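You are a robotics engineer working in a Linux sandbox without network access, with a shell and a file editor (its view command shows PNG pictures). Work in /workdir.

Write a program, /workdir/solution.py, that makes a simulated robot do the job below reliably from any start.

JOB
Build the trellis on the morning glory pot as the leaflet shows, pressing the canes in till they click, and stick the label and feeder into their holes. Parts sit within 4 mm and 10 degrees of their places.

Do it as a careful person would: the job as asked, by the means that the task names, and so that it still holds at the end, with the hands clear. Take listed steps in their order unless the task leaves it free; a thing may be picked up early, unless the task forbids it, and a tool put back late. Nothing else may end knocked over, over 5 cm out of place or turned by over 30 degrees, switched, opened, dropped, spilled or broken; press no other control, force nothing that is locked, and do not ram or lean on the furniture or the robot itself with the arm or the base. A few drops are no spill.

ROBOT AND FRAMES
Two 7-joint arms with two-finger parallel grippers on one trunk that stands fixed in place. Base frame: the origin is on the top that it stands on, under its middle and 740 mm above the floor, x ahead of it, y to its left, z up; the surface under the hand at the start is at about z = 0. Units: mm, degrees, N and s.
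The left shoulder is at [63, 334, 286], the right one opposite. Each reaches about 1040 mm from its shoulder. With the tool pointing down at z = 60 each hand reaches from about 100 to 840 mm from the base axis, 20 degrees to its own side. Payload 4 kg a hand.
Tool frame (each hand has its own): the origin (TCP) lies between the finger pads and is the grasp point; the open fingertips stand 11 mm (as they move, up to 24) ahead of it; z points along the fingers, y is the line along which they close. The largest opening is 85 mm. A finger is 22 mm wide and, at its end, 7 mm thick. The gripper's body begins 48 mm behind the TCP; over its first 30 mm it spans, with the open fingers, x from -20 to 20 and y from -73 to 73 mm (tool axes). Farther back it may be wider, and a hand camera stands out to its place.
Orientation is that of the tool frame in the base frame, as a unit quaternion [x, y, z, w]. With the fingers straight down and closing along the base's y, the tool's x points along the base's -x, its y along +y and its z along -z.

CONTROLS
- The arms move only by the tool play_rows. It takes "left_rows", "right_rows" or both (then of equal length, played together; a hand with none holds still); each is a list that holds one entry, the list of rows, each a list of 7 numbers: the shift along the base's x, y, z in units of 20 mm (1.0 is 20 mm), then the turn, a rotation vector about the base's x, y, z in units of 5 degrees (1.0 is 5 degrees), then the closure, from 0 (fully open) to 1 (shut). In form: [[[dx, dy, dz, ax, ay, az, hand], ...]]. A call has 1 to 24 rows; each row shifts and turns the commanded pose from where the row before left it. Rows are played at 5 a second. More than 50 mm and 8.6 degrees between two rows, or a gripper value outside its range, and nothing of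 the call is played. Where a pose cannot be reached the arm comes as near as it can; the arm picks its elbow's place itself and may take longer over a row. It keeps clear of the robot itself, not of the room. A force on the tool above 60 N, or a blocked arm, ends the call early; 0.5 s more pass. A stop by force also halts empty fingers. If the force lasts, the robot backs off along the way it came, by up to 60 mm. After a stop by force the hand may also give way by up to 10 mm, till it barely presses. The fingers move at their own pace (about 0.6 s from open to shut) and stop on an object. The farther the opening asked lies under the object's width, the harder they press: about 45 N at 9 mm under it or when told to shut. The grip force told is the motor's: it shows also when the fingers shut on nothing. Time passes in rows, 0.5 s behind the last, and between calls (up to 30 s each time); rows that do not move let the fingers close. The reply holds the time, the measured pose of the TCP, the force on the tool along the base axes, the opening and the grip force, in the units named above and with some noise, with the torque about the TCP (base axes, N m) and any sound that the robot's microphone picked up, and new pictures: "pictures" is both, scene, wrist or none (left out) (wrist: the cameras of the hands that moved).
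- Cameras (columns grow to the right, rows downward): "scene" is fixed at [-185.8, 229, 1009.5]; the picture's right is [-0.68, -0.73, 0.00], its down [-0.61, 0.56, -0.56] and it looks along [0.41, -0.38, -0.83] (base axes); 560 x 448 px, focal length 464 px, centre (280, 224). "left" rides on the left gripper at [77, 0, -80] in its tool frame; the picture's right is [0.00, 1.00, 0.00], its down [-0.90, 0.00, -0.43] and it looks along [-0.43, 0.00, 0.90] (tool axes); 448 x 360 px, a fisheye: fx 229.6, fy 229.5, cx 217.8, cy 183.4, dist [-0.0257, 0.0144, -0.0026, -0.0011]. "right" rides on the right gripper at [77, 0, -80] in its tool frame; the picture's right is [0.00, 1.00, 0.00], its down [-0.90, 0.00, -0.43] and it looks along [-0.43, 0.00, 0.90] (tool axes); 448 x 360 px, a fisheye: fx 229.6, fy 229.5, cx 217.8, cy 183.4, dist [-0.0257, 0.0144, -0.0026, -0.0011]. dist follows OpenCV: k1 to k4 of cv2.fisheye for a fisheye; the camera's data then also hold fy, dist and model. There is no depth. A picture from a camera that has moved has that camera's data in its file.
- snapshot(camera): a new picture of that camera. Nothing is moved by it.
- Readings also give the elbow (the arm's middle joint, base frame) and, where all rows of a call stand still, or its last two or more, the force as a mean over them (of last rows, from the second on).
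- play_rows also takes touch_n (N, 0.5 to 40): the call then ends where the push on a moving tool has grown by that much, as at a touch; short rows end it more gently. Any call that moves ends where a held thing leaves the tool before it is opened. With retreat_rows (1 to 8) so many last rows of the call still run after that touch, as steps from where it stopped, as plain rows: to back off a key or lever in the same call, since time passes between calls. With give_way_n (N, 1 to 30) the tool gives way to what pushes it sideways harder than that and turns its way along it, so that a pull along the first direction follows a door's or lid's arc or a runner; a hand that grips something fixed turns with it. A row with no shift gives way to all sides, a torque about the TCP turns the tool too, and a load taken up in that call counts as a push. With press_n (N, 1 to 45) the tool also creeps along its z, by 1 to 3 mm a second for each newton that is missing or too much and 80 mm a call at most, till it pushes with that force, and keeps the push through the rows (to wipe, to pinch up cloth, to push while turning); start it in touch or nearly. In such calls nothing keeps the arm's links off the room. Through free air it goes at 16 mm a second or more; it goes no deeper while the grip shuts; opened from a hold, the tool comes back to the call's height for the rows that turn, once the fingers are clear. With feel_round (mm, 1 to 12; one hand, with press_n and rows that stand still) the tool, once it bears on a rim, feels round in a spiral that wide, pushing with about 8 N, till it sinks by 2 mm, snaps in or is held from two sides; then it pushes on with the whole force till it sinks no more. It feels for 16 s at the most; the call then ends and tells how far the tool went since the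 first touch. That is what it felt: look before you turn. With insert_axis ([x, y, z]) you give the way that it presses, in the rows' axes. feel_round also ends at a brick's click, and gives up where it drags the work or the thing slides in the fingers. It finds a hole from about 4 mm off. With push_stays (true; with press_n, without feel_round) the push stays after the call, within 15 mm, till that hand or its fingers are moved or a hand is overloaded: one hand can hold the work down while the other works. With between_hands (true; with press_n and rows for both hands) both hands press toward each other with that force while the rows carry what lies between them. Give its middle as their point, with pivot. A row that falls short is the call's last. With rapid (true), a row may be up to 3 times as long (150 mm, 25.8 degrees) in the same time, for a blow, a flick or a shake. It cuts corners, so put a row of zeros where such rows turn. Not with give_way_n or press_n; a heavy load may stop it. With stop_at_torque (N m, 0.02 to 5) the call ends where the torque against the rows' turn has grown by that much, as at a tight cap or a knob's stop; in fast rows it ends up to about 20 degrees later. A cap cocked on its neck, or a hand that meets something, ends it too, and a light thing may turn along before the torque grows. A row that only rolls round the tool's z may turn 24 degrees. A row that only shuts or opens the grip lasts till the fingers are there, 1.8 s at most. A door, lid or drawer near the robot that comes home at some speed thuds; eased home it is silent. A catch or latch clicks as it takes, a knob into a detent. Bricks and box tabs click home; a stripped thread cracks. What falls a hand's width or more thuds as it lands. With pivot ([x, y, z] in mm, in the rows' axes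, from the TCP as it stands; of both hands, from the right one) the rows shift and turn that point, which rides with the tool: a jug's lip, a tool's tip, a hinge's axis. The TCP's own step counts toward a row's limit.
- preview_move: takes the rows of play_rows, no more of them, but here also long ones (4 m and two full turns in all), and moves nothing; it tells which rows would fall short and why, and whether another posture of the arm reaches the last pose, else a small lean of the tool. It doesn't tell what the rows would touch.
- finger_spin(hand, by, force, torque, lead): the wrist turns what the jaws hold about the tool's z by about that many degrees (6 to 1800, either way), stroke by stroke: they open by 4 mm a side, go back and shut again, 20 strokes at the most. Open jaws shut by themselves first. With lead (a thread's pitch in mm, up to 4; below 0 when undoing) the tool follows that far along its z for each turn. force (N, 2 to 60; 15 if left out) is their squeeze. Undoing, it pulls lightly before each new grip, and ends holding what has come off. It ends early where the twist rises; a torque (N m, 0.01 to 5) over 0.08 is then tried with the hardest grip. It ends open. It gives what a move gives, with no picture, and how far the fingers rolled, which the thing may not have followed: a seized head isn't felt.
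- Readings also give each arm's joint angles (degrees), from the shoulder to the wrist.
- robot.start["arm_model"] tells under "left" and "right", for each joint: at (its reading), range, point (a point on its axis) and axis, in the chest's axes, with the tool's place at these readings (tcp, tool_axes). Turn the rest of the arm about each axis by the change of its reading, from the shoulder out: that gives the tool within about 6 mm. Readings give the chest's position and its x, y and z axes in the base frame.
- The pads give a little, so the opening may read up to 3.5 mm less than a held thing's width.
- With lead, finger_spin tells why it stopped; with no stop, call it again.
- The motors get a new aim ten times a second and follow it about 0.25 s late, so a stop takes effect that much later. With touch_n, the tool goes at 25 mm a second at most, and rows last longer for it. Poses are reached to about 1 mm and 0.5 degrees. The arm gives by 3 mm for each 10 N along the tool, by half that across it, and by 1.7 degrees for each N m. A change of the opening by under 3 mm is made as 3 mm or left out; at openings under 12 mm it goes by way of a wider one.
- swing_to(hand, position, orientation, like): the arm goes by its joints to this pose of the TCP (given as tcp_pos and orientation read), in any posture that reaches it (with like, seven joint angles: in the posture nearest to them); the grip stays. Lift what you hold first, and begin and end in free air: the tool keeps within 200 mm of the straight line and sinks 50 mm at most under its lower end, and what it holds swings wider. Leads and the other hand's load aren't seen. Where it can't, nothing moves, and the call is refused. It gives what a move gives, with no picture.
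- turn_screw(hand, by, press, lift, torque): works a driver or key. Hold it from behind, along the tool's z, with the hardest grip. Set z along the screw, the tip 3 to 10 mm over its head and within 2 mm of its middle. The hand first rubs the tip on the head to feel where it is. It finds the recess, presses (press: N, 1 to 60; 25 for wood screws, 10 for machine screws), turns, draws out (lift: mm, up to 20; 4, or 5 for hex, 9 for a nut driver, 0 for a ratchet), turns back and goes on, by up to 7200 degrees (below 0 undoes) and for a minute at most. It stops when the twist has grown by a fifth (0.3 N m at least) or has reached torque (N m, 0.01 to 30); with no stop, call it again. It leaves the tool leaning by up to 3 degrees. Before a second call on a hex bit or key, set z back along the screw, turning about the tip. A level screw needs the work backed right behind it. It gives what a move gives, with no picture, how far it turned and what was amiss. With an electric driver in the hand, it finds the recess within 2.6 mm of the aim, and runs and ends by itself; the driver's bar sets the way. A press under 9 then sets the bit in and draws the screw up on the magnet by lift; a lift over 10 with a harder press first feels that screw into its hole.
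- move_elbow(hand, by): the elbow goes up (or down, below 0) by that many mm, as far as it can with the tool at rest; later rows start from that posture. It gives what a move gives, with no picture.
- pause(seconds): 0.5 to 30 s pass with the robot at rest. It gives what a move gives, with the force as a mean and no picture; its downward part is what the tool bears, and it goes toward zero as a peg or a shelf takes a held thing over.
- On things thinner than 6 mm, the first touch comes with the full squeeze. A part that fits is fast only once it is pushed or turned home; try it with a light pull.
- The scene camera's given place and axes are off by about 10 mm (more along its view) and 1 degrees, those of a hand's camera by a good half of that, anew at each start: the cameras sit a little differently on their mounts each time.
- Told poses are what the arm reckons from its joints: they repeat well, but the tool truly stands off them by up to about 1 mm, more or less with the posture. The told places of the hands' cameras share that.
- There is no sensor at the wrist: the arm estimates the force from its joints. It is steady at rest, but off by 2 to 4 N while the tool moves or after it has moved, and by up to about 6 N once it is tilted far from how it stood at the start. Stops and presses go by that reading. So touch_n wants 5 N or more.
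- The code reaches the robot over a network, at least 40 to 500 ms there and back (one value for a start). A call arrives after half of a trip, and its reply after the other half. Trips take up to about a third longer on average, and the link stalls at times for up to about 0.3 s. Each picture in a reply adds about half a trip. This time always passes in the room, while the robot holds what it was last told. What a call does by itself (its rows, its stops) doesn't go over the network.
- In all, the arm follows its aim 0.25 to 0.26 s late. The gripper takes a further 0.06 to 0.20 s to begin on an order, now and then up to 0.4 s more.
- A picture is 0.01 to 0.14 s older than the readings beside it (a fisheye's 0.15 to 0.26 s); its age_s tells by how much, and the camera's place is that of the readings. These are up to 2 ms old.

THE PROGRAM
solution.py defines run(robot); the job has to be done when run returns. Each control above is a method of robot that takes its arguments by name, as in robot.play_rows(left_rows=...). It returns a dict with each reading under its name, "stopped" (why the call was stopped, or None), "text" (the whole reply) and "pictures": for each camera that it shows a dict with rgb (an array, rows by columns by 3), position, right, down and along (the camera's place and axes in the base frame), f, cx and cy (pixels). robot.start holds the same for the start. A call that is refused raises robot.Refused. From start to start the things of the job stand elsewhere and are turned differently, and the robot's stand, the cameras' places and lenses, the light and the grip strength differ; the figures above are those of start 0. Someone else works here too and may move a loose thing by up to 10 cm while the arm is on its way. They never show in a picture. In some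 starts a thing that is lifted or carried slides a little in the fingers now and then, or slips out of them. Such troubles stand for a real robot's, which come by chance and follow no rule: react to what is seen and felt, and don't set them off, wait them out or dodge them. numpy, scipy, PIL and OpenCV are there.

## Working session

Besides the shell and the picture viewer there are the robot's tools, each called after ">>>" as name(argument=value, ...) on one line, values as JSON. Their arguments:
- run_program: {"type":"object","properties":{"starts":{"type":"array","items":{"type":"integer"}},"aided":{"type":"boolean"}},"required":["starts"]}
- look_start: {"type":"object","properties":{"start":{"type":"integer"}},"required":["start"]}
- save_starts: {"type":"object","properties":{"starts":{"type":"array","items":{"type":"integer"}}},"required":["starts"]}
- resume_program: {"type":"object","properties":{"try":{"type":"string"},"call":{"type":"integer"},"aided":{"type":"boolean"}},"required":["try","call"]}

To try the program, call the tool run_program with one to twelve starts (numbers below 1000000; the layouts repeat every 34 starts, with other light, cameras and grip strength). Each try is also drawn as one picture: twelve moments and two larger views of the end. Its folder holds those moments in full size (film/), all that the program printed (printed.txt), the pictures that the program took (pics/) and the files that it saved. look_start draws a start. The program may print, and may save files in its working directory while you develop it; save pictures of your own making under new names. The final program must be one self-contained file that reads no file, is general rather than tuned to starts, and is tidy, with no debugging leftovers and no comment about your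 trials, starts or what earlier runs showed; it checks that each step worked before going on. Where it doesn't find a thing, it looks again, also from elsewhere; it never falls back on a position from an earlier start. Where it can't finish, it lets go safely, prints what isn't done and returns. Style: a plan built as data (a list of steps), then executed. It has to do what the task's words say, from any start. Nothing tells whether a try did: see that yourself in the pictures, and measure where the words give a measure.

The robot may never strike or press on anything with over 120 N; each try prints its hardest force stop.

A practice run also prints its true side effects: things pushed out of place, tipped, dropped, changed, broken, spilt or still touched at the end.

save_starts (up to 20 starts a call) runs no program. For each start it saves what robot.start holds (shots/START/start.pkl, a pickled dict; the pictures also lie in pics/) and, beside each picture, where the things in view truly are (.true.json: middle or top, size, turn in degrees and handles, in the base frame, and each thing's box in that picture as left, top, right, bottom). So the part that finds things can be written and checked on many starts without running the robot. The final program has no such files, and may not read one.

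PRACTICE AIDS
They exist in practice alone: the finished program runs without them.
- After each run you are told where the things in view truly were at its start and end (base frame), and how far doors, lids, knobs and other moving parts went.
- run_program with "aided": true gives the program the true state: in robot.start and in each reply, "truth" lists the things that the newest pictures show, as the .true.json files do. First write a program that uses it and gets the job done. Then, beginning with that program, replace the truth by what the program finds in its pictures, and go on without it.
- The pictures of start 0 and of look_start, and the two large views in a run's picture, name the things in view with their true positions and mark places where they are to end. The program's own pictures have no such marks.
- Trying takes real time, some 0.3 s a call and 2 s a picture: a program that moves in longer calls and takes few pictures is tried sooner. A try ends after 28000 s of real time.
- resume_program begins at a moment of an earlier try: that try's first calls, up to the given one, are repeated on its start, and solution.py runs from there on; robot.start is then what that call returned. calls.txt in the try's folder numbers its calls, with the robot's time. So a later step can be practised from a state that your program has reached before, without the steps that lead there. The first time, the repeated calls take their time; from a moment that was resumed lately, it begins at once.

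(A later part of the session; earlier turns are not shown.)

```bash
cd /workdir; ls -la . src dev; wc -l src/*; cat src/a_head.py src/b_arm.py
```

```text
.:
total 108
drwxr-xr-x 10 agent agent  4096 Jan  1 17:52 .
drwxr-xr-x 22 root  root   4096 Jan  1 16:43 ..
drwxr-xr-x  2 agent agent  4096 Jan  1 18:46 __pycache__
drwxr-xr-x  2 agent agent  4096 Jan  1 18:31 dev
drwxr-xr-x  2 agent agent  4096 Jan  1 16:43 pics
drwxr-xr-x  8 agent agent  4096 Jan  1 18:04 runs
drwxr-xr-x 36 agent agent  4096 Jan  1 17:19 shots
-rw-r--r--  1 agent agent 66606 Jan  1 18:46 solution.py
drwxr-xr-x  2 agent agent  4096 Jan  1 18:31 src
drwxr-xr-x  3 agent agent  4096 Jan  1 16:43 start0
drwxr-xr-x  2 agent agent  4096 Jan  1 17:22 v

dev:
total 108
drwxr-xr-x  2 agent agent 4096 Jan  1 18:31 .
drwxr-xr-x 10 agent agent 4096 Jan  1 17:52 ..
-rwxr-xr-x  1 agent agent  197 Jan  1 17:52 build.sh
-rw-r--r--  1 agent agent 1749 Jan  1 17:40 cal005.pkl
-rw-r--r--  1 agent agent 1334 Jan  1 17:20 e1.py
-rw-r--r--  1 agent agent 2311 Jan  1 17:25 e2.py
-rw-r--r--  1 agent agent 2889 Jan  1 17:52 e3.py
-rw-r--r--  1 agent agent 1541 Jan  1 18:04 e4.py
-rw-r--r--  1 agent agent 5565 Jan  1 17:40 fitlib.py
-rw-r--r--  1 agent agent 1421 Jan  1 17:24 geo.py
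-rw-r--r--  1 agent agent 2024 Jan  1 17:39 kin.py
-rw-r--r--  1 agent agent 2975 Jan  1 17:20 lib0.py
-rw-r--r--  1 agent agent 2370 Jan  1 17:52 logwrap.py
-rw-r--r--  1 agent agent  364 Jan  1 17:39 m1.py
-rw-r--r--  1 agent agent 2505 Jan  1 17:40 m2.py
-rw-r--r--  1 agent agent 1329 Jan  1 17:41 m3.py
-rw-r--r--  1 agent agent 1362 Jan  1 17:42 m4.py
-rw-r--r--  1 agent agent  553 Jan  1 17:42 m5.py
-rw-r--r--  1 agent agent 1077 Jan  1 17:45 m6.py
-rw-r--r--  1 agent agent 3726 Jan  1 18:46 mock.py
-rw-r--r--  1 agent agent 1455 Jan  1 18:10 ov.py
-rw-r--r--  1 agent agent  909 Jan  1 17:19 summ.py
-rw-r--r--  1 agent agent  855 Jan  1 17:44 t_arm.py
-rw-r--r--  1 agent agent  856 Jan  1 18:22 t_find.py
-rw-r--r--  1 agent agent 1660 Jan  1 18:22 t_find2.py
-rw-r--r--  1 agent agent 1563 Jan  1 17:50 t_fit.py

src:
total 88
drwxr-xr-x  2 agent agent  4096 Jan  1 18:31 .
drwxr-xr-x 10 agent agent  4096 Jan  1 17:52 ..
-rw-r--r--  1 agent agent  2123 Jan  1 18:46 a_head.py
-rw-r--r--  1 agent agent 13332 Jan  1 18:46 b_arm.py
-rw-r--r--  1 agent agent 15191 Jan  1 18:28 c_vision.py
-rw-r--r--  1 agent agent  5594 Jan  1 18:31 d_find.py
-rw-r--r--  1 agent agent  4776 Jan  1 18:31 e_hand.py
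-rw-r--r--  1 agent agent 11354 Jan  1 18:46 f_cell.py
-rw-r--r--  1 agent agent 14236 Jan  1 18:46 g_job.py
   86 src/a_head.py
  257 src/b_arm.py
  308 src/c_vision.py
  111 src/d_find.py
  111 src/e_hand.py
  219 src/f_cell.py
  292 src/g_job.py
 1384 total
"""Builds the morning glory trellis: label, feeder, four canes, yellow hoop, red hoop.

Poses are 4 x 4 matrices in the base frame; lengths are in mm, angles in degrees.
"""
import copy
import itertools
from dataclasses import dataclass, replace

import cv2
import numpy as np
from scipy.sparse import csr_matrix
from scipy.sparse.csgraph import dijkstra
from scipy.spatial.transform import Rotation

X, Y, Z = np.eye(3)


class Trouble(Exception):
    """Something did not go as meant; the step may be tried again."""


class Refusal(Trouble):
    """The robot refused a call; nothing has moved."""


# ---------------------------------------------------------------- geometry

def unit(v):
    return v / (np.linalg.norm(v, axis=-1, keepdims=True) + 1e-12)


def frame(place=(0, 0, 0), axes=np.eye(3)):
    pose = np.eye(4)
    pose[:3, :3], pose[:3, 3] = axes, place
    return pose


def shift(x=0.0, y=0.0, z=0.0):
    return frame((x, y, z))


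def turn(axis, angle):
    return frame(axes=Rotation.from_rotvec(axis * angle, degrees=True).as_matrix())


def nudge(six):
    """The pose given by a shift and a rotation vector."""
    return frame(six[:3], cv2.Rodrigues(np.radians(six[3:6]))[0])


def inverse(pose):
    return frame(-pose[:3, 3] @ pose[:3, :3], pose[:3, :3].T)


def carry(pose, points):
    return np.asarray(points, float) @ pose[:3, :3].T + pose[:3, 3]


def raised(pose, by):
    return shift(z=by) @ pose


def heading(v):
    return np.degrees(np.arctan2(v[1], v[0]))


def angle_between(a, b):
    return np.degrees(np.arccos(np.clip(unit(a) @ unit(b), -1, 1)))


def step_between(a, b):
    """Shift and rotation vector, in base axes, that lead from pose a to pose b."""
    spin = Rotation.from_matrix(b[:3, :3] @ a[:3, :3].T).as_rotvec(degrees=True)
    return np.r_[b[:3, 3] - a[:3, 3], spin]


def apart(a, b):
    """Distance and angle between two poses."""
    return np.linalg.norm(step_between(a, b).reshape(2, 3), axis=1)


def direction(azimuth, elevation):
    a, e = np.radians([azimuth, elevation])
    return np.array([np.cos(a) * np.cos(e), np.sin(a) * np.cos(e), np.sin(e)])


# ---------------------------------------------------------------- arm model and path planning

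JOINT_LIMIT = np.array([160, 115, 160, 138, 160, 110, 152.0])
LEAST_ELBOW_BEND = 14
JOINT_WEIGHT = np.array([1, 1, 0.7, 0.8, 0.4, 0.5, 0.25])
SWING_MARGIN = 25


def spin_about(axis, angles):
    """Rotation matrices about one axis, for an array of angles in radians."""
    k = np.cross(np.eye(3), axis)
    return (np.eye(3) + np.sin(angles)[:, None, None] * k
            + (1 - np.cos(angles))[:, None, None] * (k @ k))


def zyz(matrices):
    """Both sets of z-y-z Euler angles of each rotation matrix."""
    m = matrices
    first = np.stack([np.arctan2(m[:, 1, 2], m[:, 0, 2]), np.arccos(np.clip(m[:, 2, 2], -1, 1)),
                      np.arctan2(m[:, 2, 1], -m[:, 2, 0])], 1)
    return first, first * [1, -1, 1] + [np.pi, 0, np.pi]


def gripper_balls(opening):
    """Balls (x, y, z, radius) that cover the hand, in the tool frame."""
    wide, ahead = opening / 85, 13 * np.sqrt(max(0, 1 - (opening / 85) ** 2))
    pad = opening / 2 + 4
    balls = [(0, 0, z, 45) for z in (-145, -185, -225, -265)]
    balls += [(0, 0, -110, 41), (0, 0, -75, 27), (85, 0, -98, 26), (55, 0, -115, 20)]
    for side in (1, -1):
        balls += [(side * 5.5, s * pad, ahead + z, 6) for s in (1, -1) for z in (5, -6, -17)]
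        balls += [(0, side * (pad + 9), ahead - 38, 17),
                  (0, side * (38 + 20 * wide), -47 - 17 * wide, 16),
                  (0, side * (50 + 8 * wide), -66 - 20 * wide, 16)]
    return np.array(balls, float)


class Arm:
    """Kinematics of one arm, worked out for many postures at once."""

    def __init__(self, model, chest):
        self.points, self.axes = carry(chest, model["point"]), unit(np.array(model["axis"]) @ chest[:3, :3].T)
        tool = Rotation.from_matrix(np.array(model["tool_axes"]).T).as_matrix()
        self.tool = chest @ frame(model["tcp"], tool)
        tools, points, axes = self.chain(-np.array([model["at"]]))
        self.tool, self.points, self.axes = tools[0], points[0], axes[0]
        up, across = self.axes[0] * np.sign(self.axes[0, 2]), self.axes[1]
        self.upright = np.column_stack([np.cross(across, up), across, up])
        self.signs = np.sign((self.axes * np.array([up, across] * 3 + [up])).sum(1))
        self.shoulder = self.points[0] + up * ((self.points[1] - self.points[0]) @ up)
        self.lengths = np.diff(np.vstack([self.points[[1, 3, 5]], self.tool[:3, 3]]) @ up)

    def chain(self, q):
        """Tool poses, joint points and joint axes."""
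        axes, origin = np.tile(np.eye(3), (len(q), 1, 1)), np.zeros((len(q), 3))
        points, joint_axes = [], []
        for point, axis, angles in zip(self.points, self.axes, np.radians(q).T):
            points.append(axes @ point + origin)
            joint_axes.append(axes @ axis)
            axes = axes @ spin_about(axis, angles)
            origin = points[-1] - axes @ point
        tools = np.tile(np.eye(4), (len(q), 1, 1))
        tools[:, :3, :3], tools[:, :3, 3] = axes, origin
        return tools @ self.tool, np.stack(points, 1), np.stack(joint_axes, 1)

    def follow(self, q, goals, rounds=2):
        """Least joint motion toward the goal poses, as the robot makes it; also what is left."""
        for _ in range(rounds + 1):
            tools, points, axes = self.chain(q)
            spin = 0.5 * np.cross(tools[:, :3, :3], goals[:, :3, :3], axis=1).sum(2)
            error = np.hstack([(goals[:, :3, 3] - tools[:, :3, 3]) / 1000, spin])
            jac = np.concatenate([np.cross(axes, tools[:, None, :3, 3] - points) / 1000, axes], 2)
            normal = jac.transpose(0, 2, 1) @ jac + 1e-5 * np.eye(6)
            q = q + np.degrees(jac @ np.linalg.solve(normal, error[..., None]))[..., 0]
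        return q, np.linalg.norm(error, axis=1) * 1000

    def postures(self, goals, swivels):
        """Postures that reach the goals: goal number, elbow swivel and joint angles of each."""
        which = np.repeat(np.arange(len(goals)), len(swivels))
        swivel = np.tile(swivels, len(goals))
        upper, fore, hand = self.lengths
        reach = goals[which, :3, 3] - hand * goals[which, :3, 2] - self.shoulder
        far, ahead = np.linalg.norm(reach, axis=1), unit(reach)
        along = np.clip((far ** 2 + upper ** 2 - fore ** 2) / (2 * far * upper), -1, 0.999)
        side = unit(np.cross(Z, ahead))
        s = np.radians(swivel)[:, None]
        out = np.cos(s) * np.cross(ahead, side) + np.sin(s) * side
        arm_z = along[:, None] * ahead + np.sqrt(1 - along ** 2)[:, None] * out
        arm_y = self.signs[3] * np.cross(out, ahead)
        arm = np.stack([np.cross(arm_y, arm_z), arm_y, arm_z], 2)
        bend = self.signs[3] * np.arccos(np.clip((far ** 2 - upper ** 2 - fore ** 2) / (2 * upper * fore), -1, 1))
        wrist = ((arm @ spin_about(Y, bend)).transpose(0, 2, 1) @ goals[which, :3, :3]
                 @ self.tool[:3, :3].T @ self.upright)
        q = np.vstack([np.column_stack([a, bend, b]) for a in zyz(self.upright.T @ arm) for b in zyz(wrist)])
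        q = (np.degrees(q) * self.signs + 180) % 360 - 180
        which, swivel = np.tile(which, 4), np.tile(swivel, 4)
        keep = self.slack(q) > -8
        q, left = self.follow(q[keep], goals[which[keep]], 4)
        good = (left < 0.5) & (self.slack(q) > 0)
        return which[keep][good], swivel[keep][good], q[good]

    @staticmethod
    def slack(q):
        """How many degrees the postures stay off the joint limits."""
        return np.minimum((JOINT_LIMIT - np.abs(q)).min(1), q[:, 3] - LEAST_ELBOW_BEND)

    def balls(self, q, hand_balls):
        """Centres and radii of balls that cover upper arm (5), elbow and forearm (9) and hand."""
        tools, points, axes = self.chain(q)
        shoulder, elbow, wrist = points[:, 1], points[:, 3], points[:, 5]
        links = ([shoulder + f * (elbow - shoulder) for f in (0.25, 0.4, 0.55, 0.7, 0.85)]
                 + [elbow + s * axes[:, 3] for s in (28, -28)]
                 + [elbow + f * (wrist - elbow) for f in (0.17, 0.33, 0.5, 0.67, 0.83)]
                 + [wrist + s * axes[:, 5] for s in (24, -24)])
        hand = hand_balls[:, :3] @ tools[:, :3, :3].transpose(0, 2, 1) + tools[:, None, :3, 3]
        radii = np.r_[[54] * 5, [50] * 2, [48] * 5, [44] * 2, hand_balls[:, 3]]
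        return np.concatenate([np.stack(links, 1), hand], 1), radii


def block(pose, top, half=(0, 0), radius=0):
    """An obstacle that stands on the table: an upright box with rounded corners."""
    return (pose[0, 3], pose[1, 3], np.radians(heading(pose[:2, 0])), *half, radius, top)


def ball_gap(a, a_radii, b, b_radii):
    squares = (a ** 2).sum(-1)[..., None] + (b ** 2).sum(-1)[..., None, :] - 2 * a @ np.swapaxes(b, -1, -2)
    return (np.sqrt(np.maximum(squares, 0)) - a_radii[:, None] - b_radii).min((-1, -2))


@dataclass
class Space:
    """What one arm has to keep clear of."""
    arm: Arm
    hand_balls: np.ndarray
    blocks: list
    walls: tuple
    floor: float
    other_arm: tuple = None
    room: np.ndarray = None     # points that are better left free

    def gaps(self, centres):
        """Distance of points from the blocks, the walls and the floor."""
        x, y, z = np.moveaxis(centres, -1, 0)
        gap = np.minimum(np.minimum(self.walls[0] - x, y - self.walls[1]), z - self.floor)
        for bx, by, yaw, half_x, half_y, radius, top in self.blocks:
            c, s = np.cos(yaw), np.sin(yaw)
            u = np.maximum(np.abs(c * (x - bx) + s * (y - by)) - half_x, 0)
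            v = np.maximum(np.abs(c * (y - by) - s * (x - bx)) - half_y, 0)
            beside, above = np.hypot(u, v) - radius, z - top
            outside = np.hypot(np.maximum(beside, 0), np.maximum(above, 0))
            gap = np.minimum(gap, outside + np.minimum(np.maximum(beside, above), 0))
        return gap

    def clearance(self, q):
        """Least distance of each posture from anything: (arm links, hand)."""
        centres, radii = self.arm.balls(q, self.hand_balls)
        gaps = self.gaps(centres) - radii
        column = self.arm.shoulder - np.outer([0, 70, 140, 210], Z)
        links = np.minimum(gaps[:, :14].min(1), ball_gap(centres[:, 9:], radii[9:], column, np.full(4, 60)))
        links = np.minimum(links, ball_gap(centres[:, 14:], radii[14:], centres[:, :9], radii[:9]) + 15)
        if self.other_arm is not None:
            links = np.minimum(links, ball_gap(centres, radii, *self.other_arm))
        return links, gaps[:, 14:].min(1)

    def rank(self, options, now, least=0.0):
        """Rates ways of making straight moves through poses. Options are (cost, poses).

        Returns (cost, option number, first posture) of all that work, the best first.
        """
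        paths = np.array([poses for _, poses in options])
        swivels = np.arange(-75, 76, 15.0)
        which, swivel, first = self.arm.postures(paths[:, 0], swivels)
        if len(paths) == 1 and np.abs(step_between(self.arm.chain(now[None])[0][0], paths[0, 0])).max() < 3:
            which, swivel, first = np.r_[which, 0], np.r_[swivel, 0], np.vstack([first, now])
        cost = (np.array([c for c, _ in options])[which] + 0.004 * swivel ** 2
                + 0.08 * np.linalg.norm((first - now) * JOINT_WEIGHT, axis=1))
        stages = [paths[:, 0]]
        for a, b in zip(paths.transpose(1, 0, 2, 3), paths.transpose(1, 0, 2, 3)[1:]):
            count = int(np.linalg.norm(b[:, :3, 3] - a[:, :3, 3], axis=1).max() // 25) + 1
            stages += [a + (b - a) * k / count for k in range(1, count + 1)]
        q, worst = first, np.zeros(len(first))
        for goals in stages:
            if not len(q):
                return []
            moved, left = self.arm.follow(q, goals[which])
            (links, hand), slack = self.clearance(moved), self.arm.slack(moved)
            worst = np.maximum(worst, 0.6 * np.maximum(60 - links, 0) + 1.5 * np.maximum(12 - hand, 0)
                               + 0.8 * np.maximum(18 - slack, 0) + np.maximum(20 - np.abs(moved[:, 5]), 0))
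            keep = ((left < 1) & (links > least + 12) & (hand > least) & (slack > 0)
                    & (np.abs(moved - q).max(1) < 15))
            which, cost, worst, first, q = which[keep], cost[keep], worst[keep], first[keep], moved[keep]
        cost = cost + worst
        if self.room is not None and len(q):
            centres, radii = self.arm.balls(q, self.hand_balls)
            cost += 0.4 * np.maximum(200 - ball_gap(centres, radii, self.room, np.zeros(len(self.room))), 0)
        return [(cost[i], which[i], first[i]) for i in np.argsort(cost)]

    def route(self, start, goals, costs):
        """The best of the goal postures that can be reached, and the postures on the way; or None.

        Between these the joints can turn evenly without anything being touched.
        """
        def gap(q):
            return np.minimum(*self.clearance(q))

        ends = np.vstack([start, goals])
        end_gaps = np.minimum(gap(ends) - 2, SWING_MARGIN)

        def free(q):
            off = np.abs((q[:, None] - ends) * JOINT_WEIGHT).sum(2)
            return gap(q) >= np.minimum((end_gaps + 0.5 * off).min(1), SWING_MARGIN)

        def free_between(a, b):
            q = np.linspace(a, b, int(np.abs((b - a) * JOINT_WEIGHT).sum() / 1.5) + 2)
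            return free(q[::8]).all() and free(q).all()

        if free_between(start, goals[0]):
            return 0, [goals[0]]
        random, nodes, q = np.random.default_rng(0), [ends], ends
        for level in range(1, 9):
            tools = self.arm.chain(q)[0]
            tools[:, :3, 3] += 25 * Z - 15 * tools[:, :3, 2]
            q = self.arm.follow(q, tools)[0]
            nodes += [q] if level in (2, 5, 8) else [q[:1]]
        nodes = np.vstack(nodes)
        share = random.uniform(size=(900, 1))
        nodes = np.vstack([nodes, share * q[0] + (1 - share) * nodes[random.integers(len(nodes), size=900)]
                           + random.normal(size=(900, 7)) * random.uniform(3, 35, (900, 1))])
        keep = (self.arm.slack(nodes) > 0) & free(nodes)
        keep[:len(ends)] = True
        nodes = nodes[keep][:330]
        far = np.linalg.norm((nodes[:, None] - nodes) * JOINT_WEIGHT, axis=2)
        linked = far <= np.sort(far, 1)[:, [min(14, len(far) - 1)]]
        linked[0, :len(ends)] = True
        length = csr_matrix((linked | linked.T) * (0.06 * far + 1))
        checked = set()
        for _ in range(500):
            total, before = dijkstra(length, indices=0, return_predecessors=True)
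            path = [1 + np.argmin(total[1:len(ends)] + costs)]
            if not np.isfinite(total[path[0]]):
                break
            while path[-1] != 0:
                path.append(before[path[-1]])
            for a, b in zip(path, path[1:]):
                if (a, b) not in checked and not free_between(nodes[a], nodes[b]):
                    length[a, b] = length[b, a] = np.inf
                    break
                checked.add((a, b))
            else:
                way = [0]
                while way[-1] != path[0]:
                    ahead = path[:path.index(way[-1])]
                    way.append(next(n for n in ahead if n == ahead[-1] or free_between(nodes[way[-1]], nodes[n])))
                return path[0] - 1, list(nodes[way[1:]])
        return None
```

```bash
cd /workdir; cat src/c_vision.py src/d_find.py
```

```text
# ---------------------------------------------------------------- the parts

SOCKET_RING, RIM_TOP, SOIL_TOP = 94.0, 115.0, 100.5
LABEL_HOLE, FEEDER_HOLE = (-42.0, 20.0, SOIL_TOP), (-24.0, -36.0, SOIL_TOP)
CANE_LENGTH, CANE_RADIUS, CANE_SHOULDER, CANE_COLLAR, TIP_RADIUS = 275.0, 5.0, 257.0, 136.0, 2.8
LABEL_STAKE, LABEL_LENGTH, FEEDER_SPIKE, FEEDER_LENGTH, FEEDER_RADIUS = 54.0, 89.0, 40.0, 112.0, 11.0
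HOOPS, HOOP_HEIGHT = ("yellow", "red"), 12.0
CORNERS = (45, 135, 225, 315)
SOCKET_FLOOR = 85.0
CANE_TOP = SOCKET_FLOOR + CANE_LENGTH


def corner(angle, height):
    """Where a socket, a cane or a hoop's eye lies, from the pot's or hoop's middle."""
    return SOCKET_RING * direction(angle, 0) + height * Z


# An outline is a list of (colour channel, samples). A sample is a point on an edge, the edge's
# direction there, and the direction toward the side where the channel is brighter.

def arc(centre, radius, count, bright_side, start=0, end=360):
    out = direction(start + (end - start) * (np.arange(count) + 0.5) / count, np.zeros(count)).T
    return np.stack([centre + radius * out, np.cross(Z, out), bright_side * out], 1)


def line(a, b, count, bright_side):
    points = a + (b - a) * (np.arange(count)[:, None] + 0.5) / count
    return np.stack([points, np.tile(unit(b - a), (count, 1)), np.tile(bright_side, (count, 1))], 1)


def rectangle(centre, half_x, half_y, bright_side):
    return np.vstack([line(centre + s * u - 0.7 * v, centre + s * u + 0.7 * v, 4, bright_side * s * unit(u))
                      for u, v in ((half_x * X, half_y * Y), (half_y * Y, half_x * X)) for s in (1, -1)])


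def rod_sides(low, high, radius, count, eye):
    toward, lean = unit(eye * [1, 1, 0]), min(radius / np.hypot(*eye[:2]), 0.9)
    sides = [s * np.sqrt(1 - lean ** 2) * np.cross(Z, toward) + lean * toward for s in (1, -1)]
    return np.vstack([line(radius * s + low * Z, radius * s + high * Z, count, -s) for s in sides])


def rod_end(height, outward, radius, rounding, eye):
    """The silhouette of a rod's rounded end."""
    centre = (height - outward * rounding) * Z
    sight = unit(eye - centre)
    middle = heading(sight) + (180 if sight[2] * outward > 0 else 0)
    edge = arc(centre, radius - rounding, 7, 1, middle - 25, middle + 25)
    normal = unit(np.cross(edge[:, 1], sight))
    normal *= np.sign(normal @ (outward * Z + 0.5 * direction(middle, 0)))[:, None]
    return np.stack([edge[:, 0] + rounding * normal, edge[:, 1], -normal], 1)


def pot_outline(_eye):
    blue = [arc(RIM_TOP * Z, 77.5, 40, 1)]
    for a in CORNERS:
        blue += [arc(RIM_TOP * Z, 84.7, 8, -1, a + 15, a + 75), arc(corner(a, RIM_TOP), 5.5, 14, 1),
                 arc(corner(a, RIM_TOP), 10.5, 12, -1, a - 120, a + 120)]
    white = [rectangle(LABEL_HOLE, 2, 6.5, 1), rectangle(LABEL_HOLE, 5.5, 10, -1),
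             rectangle(FEEDER_HOLE, 4.2, 4.2, 1), rectangle(FEEDER_HOLE, 7.8, 7.8, -1)]
    return [("blue", np.vstack(blue)), ("white", np.vstack(white))]


def hoop_top():
    edges = []
    for a in CORNERS:
        edges += [arc(HOOP_HEIGHT * Z, r, 8, side, a + 12, a + 78) for r, side in ((91.4, 1), (96.6, -1))]
        edges += [arc(corner(a, HOOP_HEIGHT), 10.3, 6, -1, b - 60, b + 60) for b in (a, a + 180)]
    return np.vstack(edges)


def eye_holes(radius, count):
    return np.vstack([arc(corner(a, HOOP_HEIGHT), radius, count, 1) for a in CORNERS])


def yellow_outline(_eye):
    return [("yellow", np.vstack([hoop_top(), eye_holes(6.2, 12)]))]


def red_outline(eye):
    edges = hoop_top()
    edges[((eye - edges[:, 0]) * edges[:, 2]).sum(1) < 0, 0, 2] = 0
    holes = eye_holes(3.6, 8)
    return [("red", edges), ("light", holes[np.linalg.norm(holes[:, 0] - eye, axis=1) < 230])]


def cane_top(eye):
    return np.vstack([rod_sides(CANE_SHOULDER - 50, CANE_SHOULDER - 3, CANE_RADIUS, 7, eye),
                      rod_sides(CANE_SHOULDER + 3, CANE_LENGTH - 2, TIP_RADIUS, 6, eye),
                      rod_end(CANE_LENGTH, 1, TIP_RADIUS, 1.5, eye)])


def cane_outline(eye):
    return [("green", np.vstack([rod_end(0, -1, CANE_RADIUS, 1.5, eye), rod_sides(3, 30, CANE_RADIUS, 8, eye),
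                                 rod_sides(30, CANE_COLLAR - 10, CANE_RADIUS, 12, eye),
                                 rod_sides(CANE_COLLAR - 3, CANE_COLLAR - 1, 8, 2, eye),
                                 rod_sides(CANE_COLLAR + 6, CANE_SHOULDER - 50, CANE_RADIUS, 8, eye), cane_top(eye)]))]


def tips_outline(eye):
    """The upper ends of the four standing canes, in the pot's frame."""
    feet = [corner(a, SOCKET_FLOOR) for a in CORNERS]
    return [("green", np.vstack([cane_top(eye - foot) + [foot, 0 * Z, 0 * Z] for foot in feet]))]


def feeder_outline(eye):
    body = [rod_sides(FEEDER_SPIKE + 6, FEEDER_LENGTH - 6, FEEDER_RADIUS, 14, eye),
            rod_end(FEEDER_LENGTH, 1, FEEDER_RADIUS, 5, eye), rod_end(FEEDER_SPIKE, -1, FEEDER_RADIUS, 5, eye)]
    return [("green", np.vstack(body)), ("white", np.vstack([rod_sides(2, 28, 4, 8, eye), rod_end(0, -1, 4, 1, eye)]))]


def box_silhouette(centre, half, eye):
    edges = []
    for k, s, t in itertools.product(range(3), (1, -1), (1, -1)):
        along, u, v = np.roll(np.eye(3), k, 0) * [[1], [s], [t]]
        middle = centre + (u + v) * half
        if ((eye - middle) @ u > 0) != ((eye - middle) @ v > 0):
            reach = 0.9 * along * half
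            edges.append(line(middle - reach, middle + reach, int(along @ half / 2) + 1, -unit(u + v)))
    return np.vstack(edges)


def label_outline(eye):
    plate = box_silhouette((LABEL_STAKE + LABEL_LENGTH) / 2 * Z, (1.5, 25, (LABEL_LENGTH - LABEL_STAKE) / 2), eye)
    edges = np.vstack([plate, box_silhouette(LABEL_STAKE / 2 * Z, (1.5, 6, LABEL_STAKE / 2), eye)])
    joint = (np.abs(edges[:, 0, 1]) < 7) & (np.abs(edges[:, 0, 2] - LABEL_STAKE) < 1)
    return [("white", edges[~joint])]


def leaflet_outline(_eye):
    foot, rise = -96 * X, 80 * X + 160 * Z
    sides = [line(foot + s * 210 * Y, foot + s * 210 * Y + rise, 12, -s * Y) for s in (1, -1)]
    return [("paper", np.vstack([line(foot - 210 * Y, foot + 210 * Y, 36, unit(rise))] + sides))]


OUTLINES = {"pot": pot_outline, "yellow": yellow_outline, "red": red_outline, "tips": tips_outline,
            "cane": cane_outline, "feeder": feeder_outline, "label": label_outline, "leaflet": leaflet_outline}


# ---------------------------------------------------------------- pictures

WOOD = np.float32([170, 135, 95])
CHANNELS = {"blue": lambda r, g, b: b - 0.5 * r,
            "green": lambda r, g, b: 1.5 * (g - 0.6 * r - 0.4 * b),
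            "yellow": lambda r, g, b: 0.5 * (r + g) - 0.7 * b,
            "red": lambda r, g, b: 1.5 * (r - 1.26 * g),
            "light": lambda r, g, b: r,
            "paper": lambda r, g, b: 250 * np.clip(b / (r + 1), 0.55, 0.75),
            "white": lambda r, g, b: 2 * np.minimum(np.minimum(r, g), b) - np.maximum(np.maximum(r, g), b)}


class Camera:
    """A hand camera: how it sits on its mount, and its colour balance."""

    def __init__(self):
        self.mount, self.gain, self.calibrated = np.eye(4), np.ones(3, np.float32), False

    def balance(self, rgb):
        """The picture with the table's wood brought to a standard colour."""
        hue, saturation, value = cv2.split(cv2.cvtColor(rgb, cv2.COLOR_RGB2HSV))
        wood = (hue > 9) & (hue < 23) & (saturation > 70) & (saturation < 160) & (value > 60)
        if wood.mean() > 0.12:
            self.gain = WOOD / np.median(rgb[wood], 0).astype(np.float32)
        return rgb * self.gain


class View:
    """One picture of a fisheye hand camera. Balls (centres, radii) hide what lies behind them."""

    def __init__(self, picture, camera, balls):
        self.lens, self.camera, self.rgb = picture, camera, camera.balance(picture["rgb"])
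        axes = np.column_stack([picture["right"], picture["down"], picture["along"]])
        self.told = frame(picture["position"], Rotation.from_matrix(axes).as_matrix())
        self.layers, self.depth = {}, np.zeros(self.rgb.shape[:2], np.float32)
        cv2.circle(self.depth, (int(picture["cx"]), int(picture["cy"])), int(picture["f"]), 1e4, -1)
        self.depth[:5], self.depth[-5:], self.depth[:, :5], self.depth[:, -5:] = 0, 0, 0, 0
        self.depth = self.behind(*balls).depth

    @property
    def pose(self):
        return self.told @ self.camera.mount

    def behind(self, centres, radii):
        """The same view with more of it hidden."""
        local = carry(inverse(self.pose), centres)
        far, cover = np.linalg.norm(local, axis=1), np.full_like(self.depth, 1e4)
        for i, pixel in sorted(enumerate(self.project(centres)), key=lambda item: radii[item[0]] - far[item[0]]):
            if local[i, 2] > max(0.2 * far[i], radii[i]):
                size = self.lens["f"] * np.arcsin(radii[i] / far[i])
                cv2.circle(cover, pixel.astype(int).tolist(), int(size) + 1, far[i] - radii[i], -1)
        view = copy.copy(self)
        view.depth = np.minimum(self.depth, cover)
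        return view

    def project(self, points):
        lens, p = self.lens, carry(inverse(self.pose), points)
        across = np.hypot(p[..., 0], p[..., 1]) + 1e-9
        angle = np.minimum(np.arctan2(across, p[..., 2]), 1.4)
        scale = angle * np.polyval(np.r_[lens["dist"][::-1], 1], angle ** 2) / across
        return p[..., :2] * scale[..., None] * [lens["f"], lens["fy"]] + [lens["cx"], lens["cy"]]

    def shows(self, points, pixels):
        u, v = np.moveaxis(np.clip(pixels, 0, np.array(self.depth.shape[::-1]) - 1).astype(int), -1, 0)
        return np.linalg.norm(points - self.pose[:3, 3], axis=-1) < self.depth[v, u]

    def sample(self, name, pixels):
        if name not in self.layers:
            self.layers[name] = cv2.GaussianBlur(CHANNELS[name](*cv2.split(self.rgb)), (0, 0), 0.6)
        return cv2.remap(self.layers[name], pixels.astype(np.float32), None, cv2.INTER_CUBIC,
                         borderMode=cv2.BORDER_REPLICATE)


# ---------------------------------------------------------------- fitting outlines to pictures

@dataclass
class Guess:
    """A thing's pose, and how far it may be off along and about its own axes.

    A fit counts the edge samples that agree (votes), and their share in the worst view (support).
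    """
    kind: str
    pose: np.ndarray
    doubt: tuple
    hidden_below: float = -np.inf
    support: float = 0.0
    votes: int = 0


def edges_in_view(view, guess):
    """For each channel: the outline's points in the thing's frame, their pixels and normals."""
    found = []
    for channel, edge in OUTLINES[guess.kind](carry(inverse(guess.pose), view.pose[:3, 3])):
        edge = edge[carry(guess.pose, edge[:, 0])[:, 2] > guess.hidden_below]
        pixels, along, toward = (view.project(carry(guess.pose, edge[:, 0] + 0.1 * d))
                                 for d in (0, edge[:, 1], edge[:, 2]))
        normals = unit(along - pixels)[:, ::-1] * [1, -1]
        normals *= np.sign(((toward - pixels) * normals).sum(1))[:, None]
        seen = view.shows(carry(guess.pose, edge[:, 0]), pixels)
        if seen.any():
            found.append((channel, edge[seen, 0], pixels[seen], normals[seen]))
    return found


def best_shift(view, edges, reach):
    """The shift in the picture that lays an outline on the strongest edges."""
    shifts = np.mgrid[-reach:reach + 1, -reach:reach + 1].reshape(2, -1).T
    score = -0.3 * np.hypot(*shifts.T)
    for channel, _, pixels, normals in edges:
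        bright, dark = (view.sample(channel, (pixels + s * normals)[:, None] + shifts) for s in (1, -1))
        score += np.clip(bright - dark, -25, 25).sum(0)
    return shifts[np.argmax(score)]


def find_edges(view, channel, pixels, normals, reach):
    """How far along its normal each edge really lies, and how clear it is (0 to 1)."""
    steps = np.arange(-reach - 1, reach + 1.01, 0.25)
    profile = view.sample(channel, pixels[:, None] + steps[:, None] * normals[:, None])
    rise, steps = profile[:, 6:] - profile[:, :-6], steps[3:-3]
    peak = np.argmax(rise, 1)
    inner = np.clip(peak, 1, len(steps) - 2)
    a, b, c = (rise[np.arange(len(rise)), inner + k] for k in (-1, 0, 1))
    offset = steps[inner] + 0.25 * np.clip(0.5 * (a - c) / np.minimum(a - 2 * b + c, -1e-6), -1, 1)
    return offset, (peak == inner) * np.clip((b - 6) / 12, 0, 1)


def fit(views, guesses, search=8, calibrate=False):
    """Moves the guesses, and with calibrate the camera's mount, until outlines and pictures agree.

    Further unknowns: how much thinner each thing looks (pixels) and where each camera really was.
    """
    doubt = np.r_[np.concatenate([(*g.doubt, 0.15) for g in guesses]), np.full(3 * len(views), 0.4),
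                  np.array([6, 6, 8, 1, 1, 1]) * calibrate]
    prior, total = 1 / np.maximum(doubt, 1e-4) ** 2, np.zeros(len(doubt))
    for stage, reach in enumerate((3, 4, 3, 2, 1.5, 1.5)):
        parts = [(np.zeros((0, len(doubt))), [], [], np.zeros((0, 2)))]
        for (i, view), (j, guess) in itertools.product(enumerate(views), enumerate(guesses)):
            own = 7 * len(guesses) + 3 * i + np.arange(3)
            pose = frame(total[own]) @ guess.pose
            edges = edges_in_view(view, replace(guess, pose=pose))
            start = best_shift(view, edges, search) if stage == 0 else np.zeros(2)
            for channel, points, pixels, normals in edges:
                offset, weight = find_edges(view, channel, pixels + start, normals, reach)
                world = carry(pose, points)
                slope = np.stack([((view.project(world + 0.05 * d) - pixels) * normals).sum(1) * 20
                                  for d in (X, Y, Z)], 1)
                row = np.zeros((len(points), len(doubt)))
                row[:, own], row[:, 7 * j + 6] = slope, 1
                for place, where, sign in ((slice(7 * j, 7 * j + 6), pose, 1), (slice(-6, None), view.pose, -1)):
                    local = slope @ where[:3, :3]
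                    row[:, place] = sign * np.hstack([local, np.radians(np.cross(carry(inverse(where), world), local))])
                parts.append((row, offset + normals @ start - total[7 * j + 6], weight, np.tile((i, j), (len(row), 1))))
        rows, misses, weights, owners = map(np.concatenate, zip(*parts))
        step = np.zeros(len(doubt))
        for scale in (20, 8, 4, 2, 1, 1) if stage == 0 else (1.5, 1, 0.6, 0.5):
            weighted = rows.T * 2 * weights / (1 + ((misses - rows @ step) / scale) ** 2)
            step = np.linalg.solve(weighted @ rows + np.diag(prior), weighted @ misses - prior * total)
        total += step
        for j, guess in enumerate(guesses):
            guess.pose = guess.pose @ nudge(step[7 * j:7 * j + 6])
        if calibrate:
            views[0].camera.mount = views[0].camera.mount @ nudge(step[-6:])
    agree = (weights > 0.3) & (np.abs(misses - rows @ step) < 1.1)
    for j, guess in enumerate(guesses):
        by_view = [agree[(owners == (i, j)).all(1)] for i in range(len(views))]
        guess.support = min(seen.sum() / max(len(seen), 15) for seen in by_view) * (abs(total[7 * j + 6]) < 0.9)
        guess.votes = sum(seen.sum() for seen in by_view)
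    return guesses


# ---------------------------------------------------------------- finding things on the table

MAP_STEP, MAP_REACH = 3.0, 600.0
BLOCK_FLOOR, REST_HEIGHT = 6.0, 16.5
LENGTH = {"cane": CANE_LENGTH, "feeder": FEEDER_LENGTH, "label": LABEL_LENGTH}


def lying(kind, height):
    """A long part on its side: its x points up."""
    return shift(z=height) @ turn(Y, -90) @ shift(z=-LENGTH[kind] / 2)


# For each kind: the ways it can rest, as supplied or fallen, and the turns to try them at.
RESTING = {"pot": ([np.eye(4)], range(0, 360, 3)),
           "leaflet": ([np.eye(4)], np.arange(-45, 45, 1.0)),
           "yellow": ([np.eye(4)], range(0, 90, 2)),
           "red": ([np.eye(4)], range(0, 90, 2)),
           "cane": ([lying("cane", REST_HEIGHT), lying("cane", 7)], range(0, 360, 2)),
           "feeder": ([shift(z=BLOCK_FLOOR), lying("feeder", FEEDER_RADIUS)], range(0, 360, 8)),
           "label": ([shift(z=BLOCK_FLOOR), lying("label", 1.5)], range(0, 360, 6))}
LEAST_VOTES = {"pot": 110, "leaflet": 26, "yellow": 80, "red": 65, "cane": 62, "feeder": 28, "label": 28}


def middle(kind, pose):
    return carry(pose, LENGTH.get(kind, 0) / 2 * Z)


def at_rest(kind, pose, height_doubt=0.3):
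    """A guess for a thing that rests somewhere near that pose."""
    up = np.abs(pose[2, :3]) > 0.7
    in_block = kind in LENGTH and up[2] and pose[2, 3] < 30
    return Guess(kind, pose, (*np.where(up, height_doubt, 15), *np.where(up, 8, 0.5)),
                 37 if in_block else -np.inf)


def sweep(view, kind, resting, count):
    """The places and turns at which the resting thing's outline meets the most edges."""
    offsets = np.arange(-MAP_REACH, MAP_REACH, MAP_STEP)
    ground = np.stack(np.meshgrid(view.pose[0, 3] + offsets, view.pose[1, 3] + offsets, [0.0], indexing="ij"), -1)[:, :, 0]
    maps, pairs, margin = {}, [], 90

    def map_of(channel, level):
        if (channel, level) not in maps:
            points = ground + level * MAP_STEP * Z
            pixels = view.project(points)
            values, seen = view.sample(channel, pixels), view.shows(points, pixels)
            plain = CHANNELS[channel](*WOOD)
            maps[channel, level] = np.pad(np.where(seen, values - plain, 0), margin).astype(np.int16)
        return maps[channel, level]

    standing = kind in LENGTH and resting[2, 2] > 0.7
    eye = carry(inverse(resting), (-300 * standing, 0, 400))
    for channel, edge in OUTLINES[kind](eye):
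        edge = edge[carry(resting, edge[:, 0])[:, 2] > at_rest(kind, resting).hidden_below]
        pairs += [(channel, carry(resting, [point + 2.5 * toward, point - 2.5 * toward]))
                  for point, _, toward in edge[::1 + len(edge) // 60]]
    best, best_yaw = np.full(ground.shape[:2], -1, np.int16), np.zeros(ground.shape[:2])
    for yaw in RESTING[kind][1]:
        score, spin = np.zeros_like(best), turn(Z, yaw)
        for channel, pair in pairs:
            bright, dark = (map_of(channel, k)[margin + i:, margin + j:][:len(best), :len(best)]
                            for i, j, k in np.round(carry(spin, pair) / MAP_STEP).astype(int))
            score += cv2.min(cv2.max(cv2.subtract(bright, dark), -20), 20)
        best_yaw[score > best], best = yaw, np.maximum(best, score)
    poses = []
    for _ in range(count):
        i, j = np.unravel_index(np.argmax(best), best.shape)
        poses.append(frame(ground[i, j]) @ turn(Z, best_yaw[i, j]) @ resting)
        along = poses[-1][1::-1, 2] * LENGTH.get(kind, 0) / MAP_STEP
        cv2.line(best, *(np.int32((j, i) + s * along).tolist() for s in (1, -1)), -1, 18)
    return poses


def look_alikes(kind, pose):
    """Poses that are easily taken for this one."""
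    if kind == "pot":
        return [pose @ turn(Z, a) for a in (0, 90, 180, 270)]
    if kind == "cane":
        return [pose, pose @ shift(z=CANE_LENGTH) @ turn(X, 180)]
    return [pose]


def refine(views, kind, pose, search=8, height_doubt=0.3):
    """The best fit of a thing that rests near that pose."""
    guesses = [fit(views, [at_rest(kind, alike, height_doubt)], search)[0] for alike in look_alikes(kind, pose)]
    return max(guesses, key=lambda guess: guess.votes)


def find(views, kind, fallen=False):
    """The pose of the clearest thing of that kind, or None."""
    guesses = [refine([view], kind, pose, 2, 1 if view.camera.calibrated else 6) for view in views
               for resting in RESTING[kind][0][:1 + fallen] for pose in sweep(view, kind, resting, 4)]
    clear = [guess for guess in guesses if guess.support > 0.75 and guess.votes >= LEAST_VOTES[kind]]
    return max(clear, key=lambda guess: guess.votes * guess.support ** 2).pose if clear else None


def table_edges(views):
    """The table's far and right edge, as far as bare wood is seen to reach."""
    xs, ys = np.arange(100, 1100, 5.0), np.arange(-1500, 700, 5.0)
    ground = np.stack(np.meshgrid(xs, ys, [0.0], indexing="ij"), -1)[:, :, 0]
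    wood = np.zeros(ground.shape[:2], bool)
    for view in views:
        pixels = view.project(ground)
        rgb = cv2.remap(cv2.blur(view.rgb, (3, 3)), pixels.astype(np.float32), None, cv2.INTER_LINEAR) / WOOD
        near = np.linalg.norm(ground - view.pose[:3, 3], axis=2) < 2 * view.pose[2, 3]
        wood |= near & view.shows(ground, pixels) & (rgb[..., 2] < 1.06 * rgb[..., 0]) & (rgb[..., 0] > 0.4)
    _, labels, stats, _ = cv2.connectedComponentsWithStats(cv2.morphologyEx(np.uint8(wood), cv2.MORPH_OPEN, np.ones((5, 5))))
    table = labels == 1 + np.argmax(stats[1:, cv2.CC_STAT_AREA])
    return xs[table.sum(1) > 20].max(), ys[table.sum(0) > 20].min()
```

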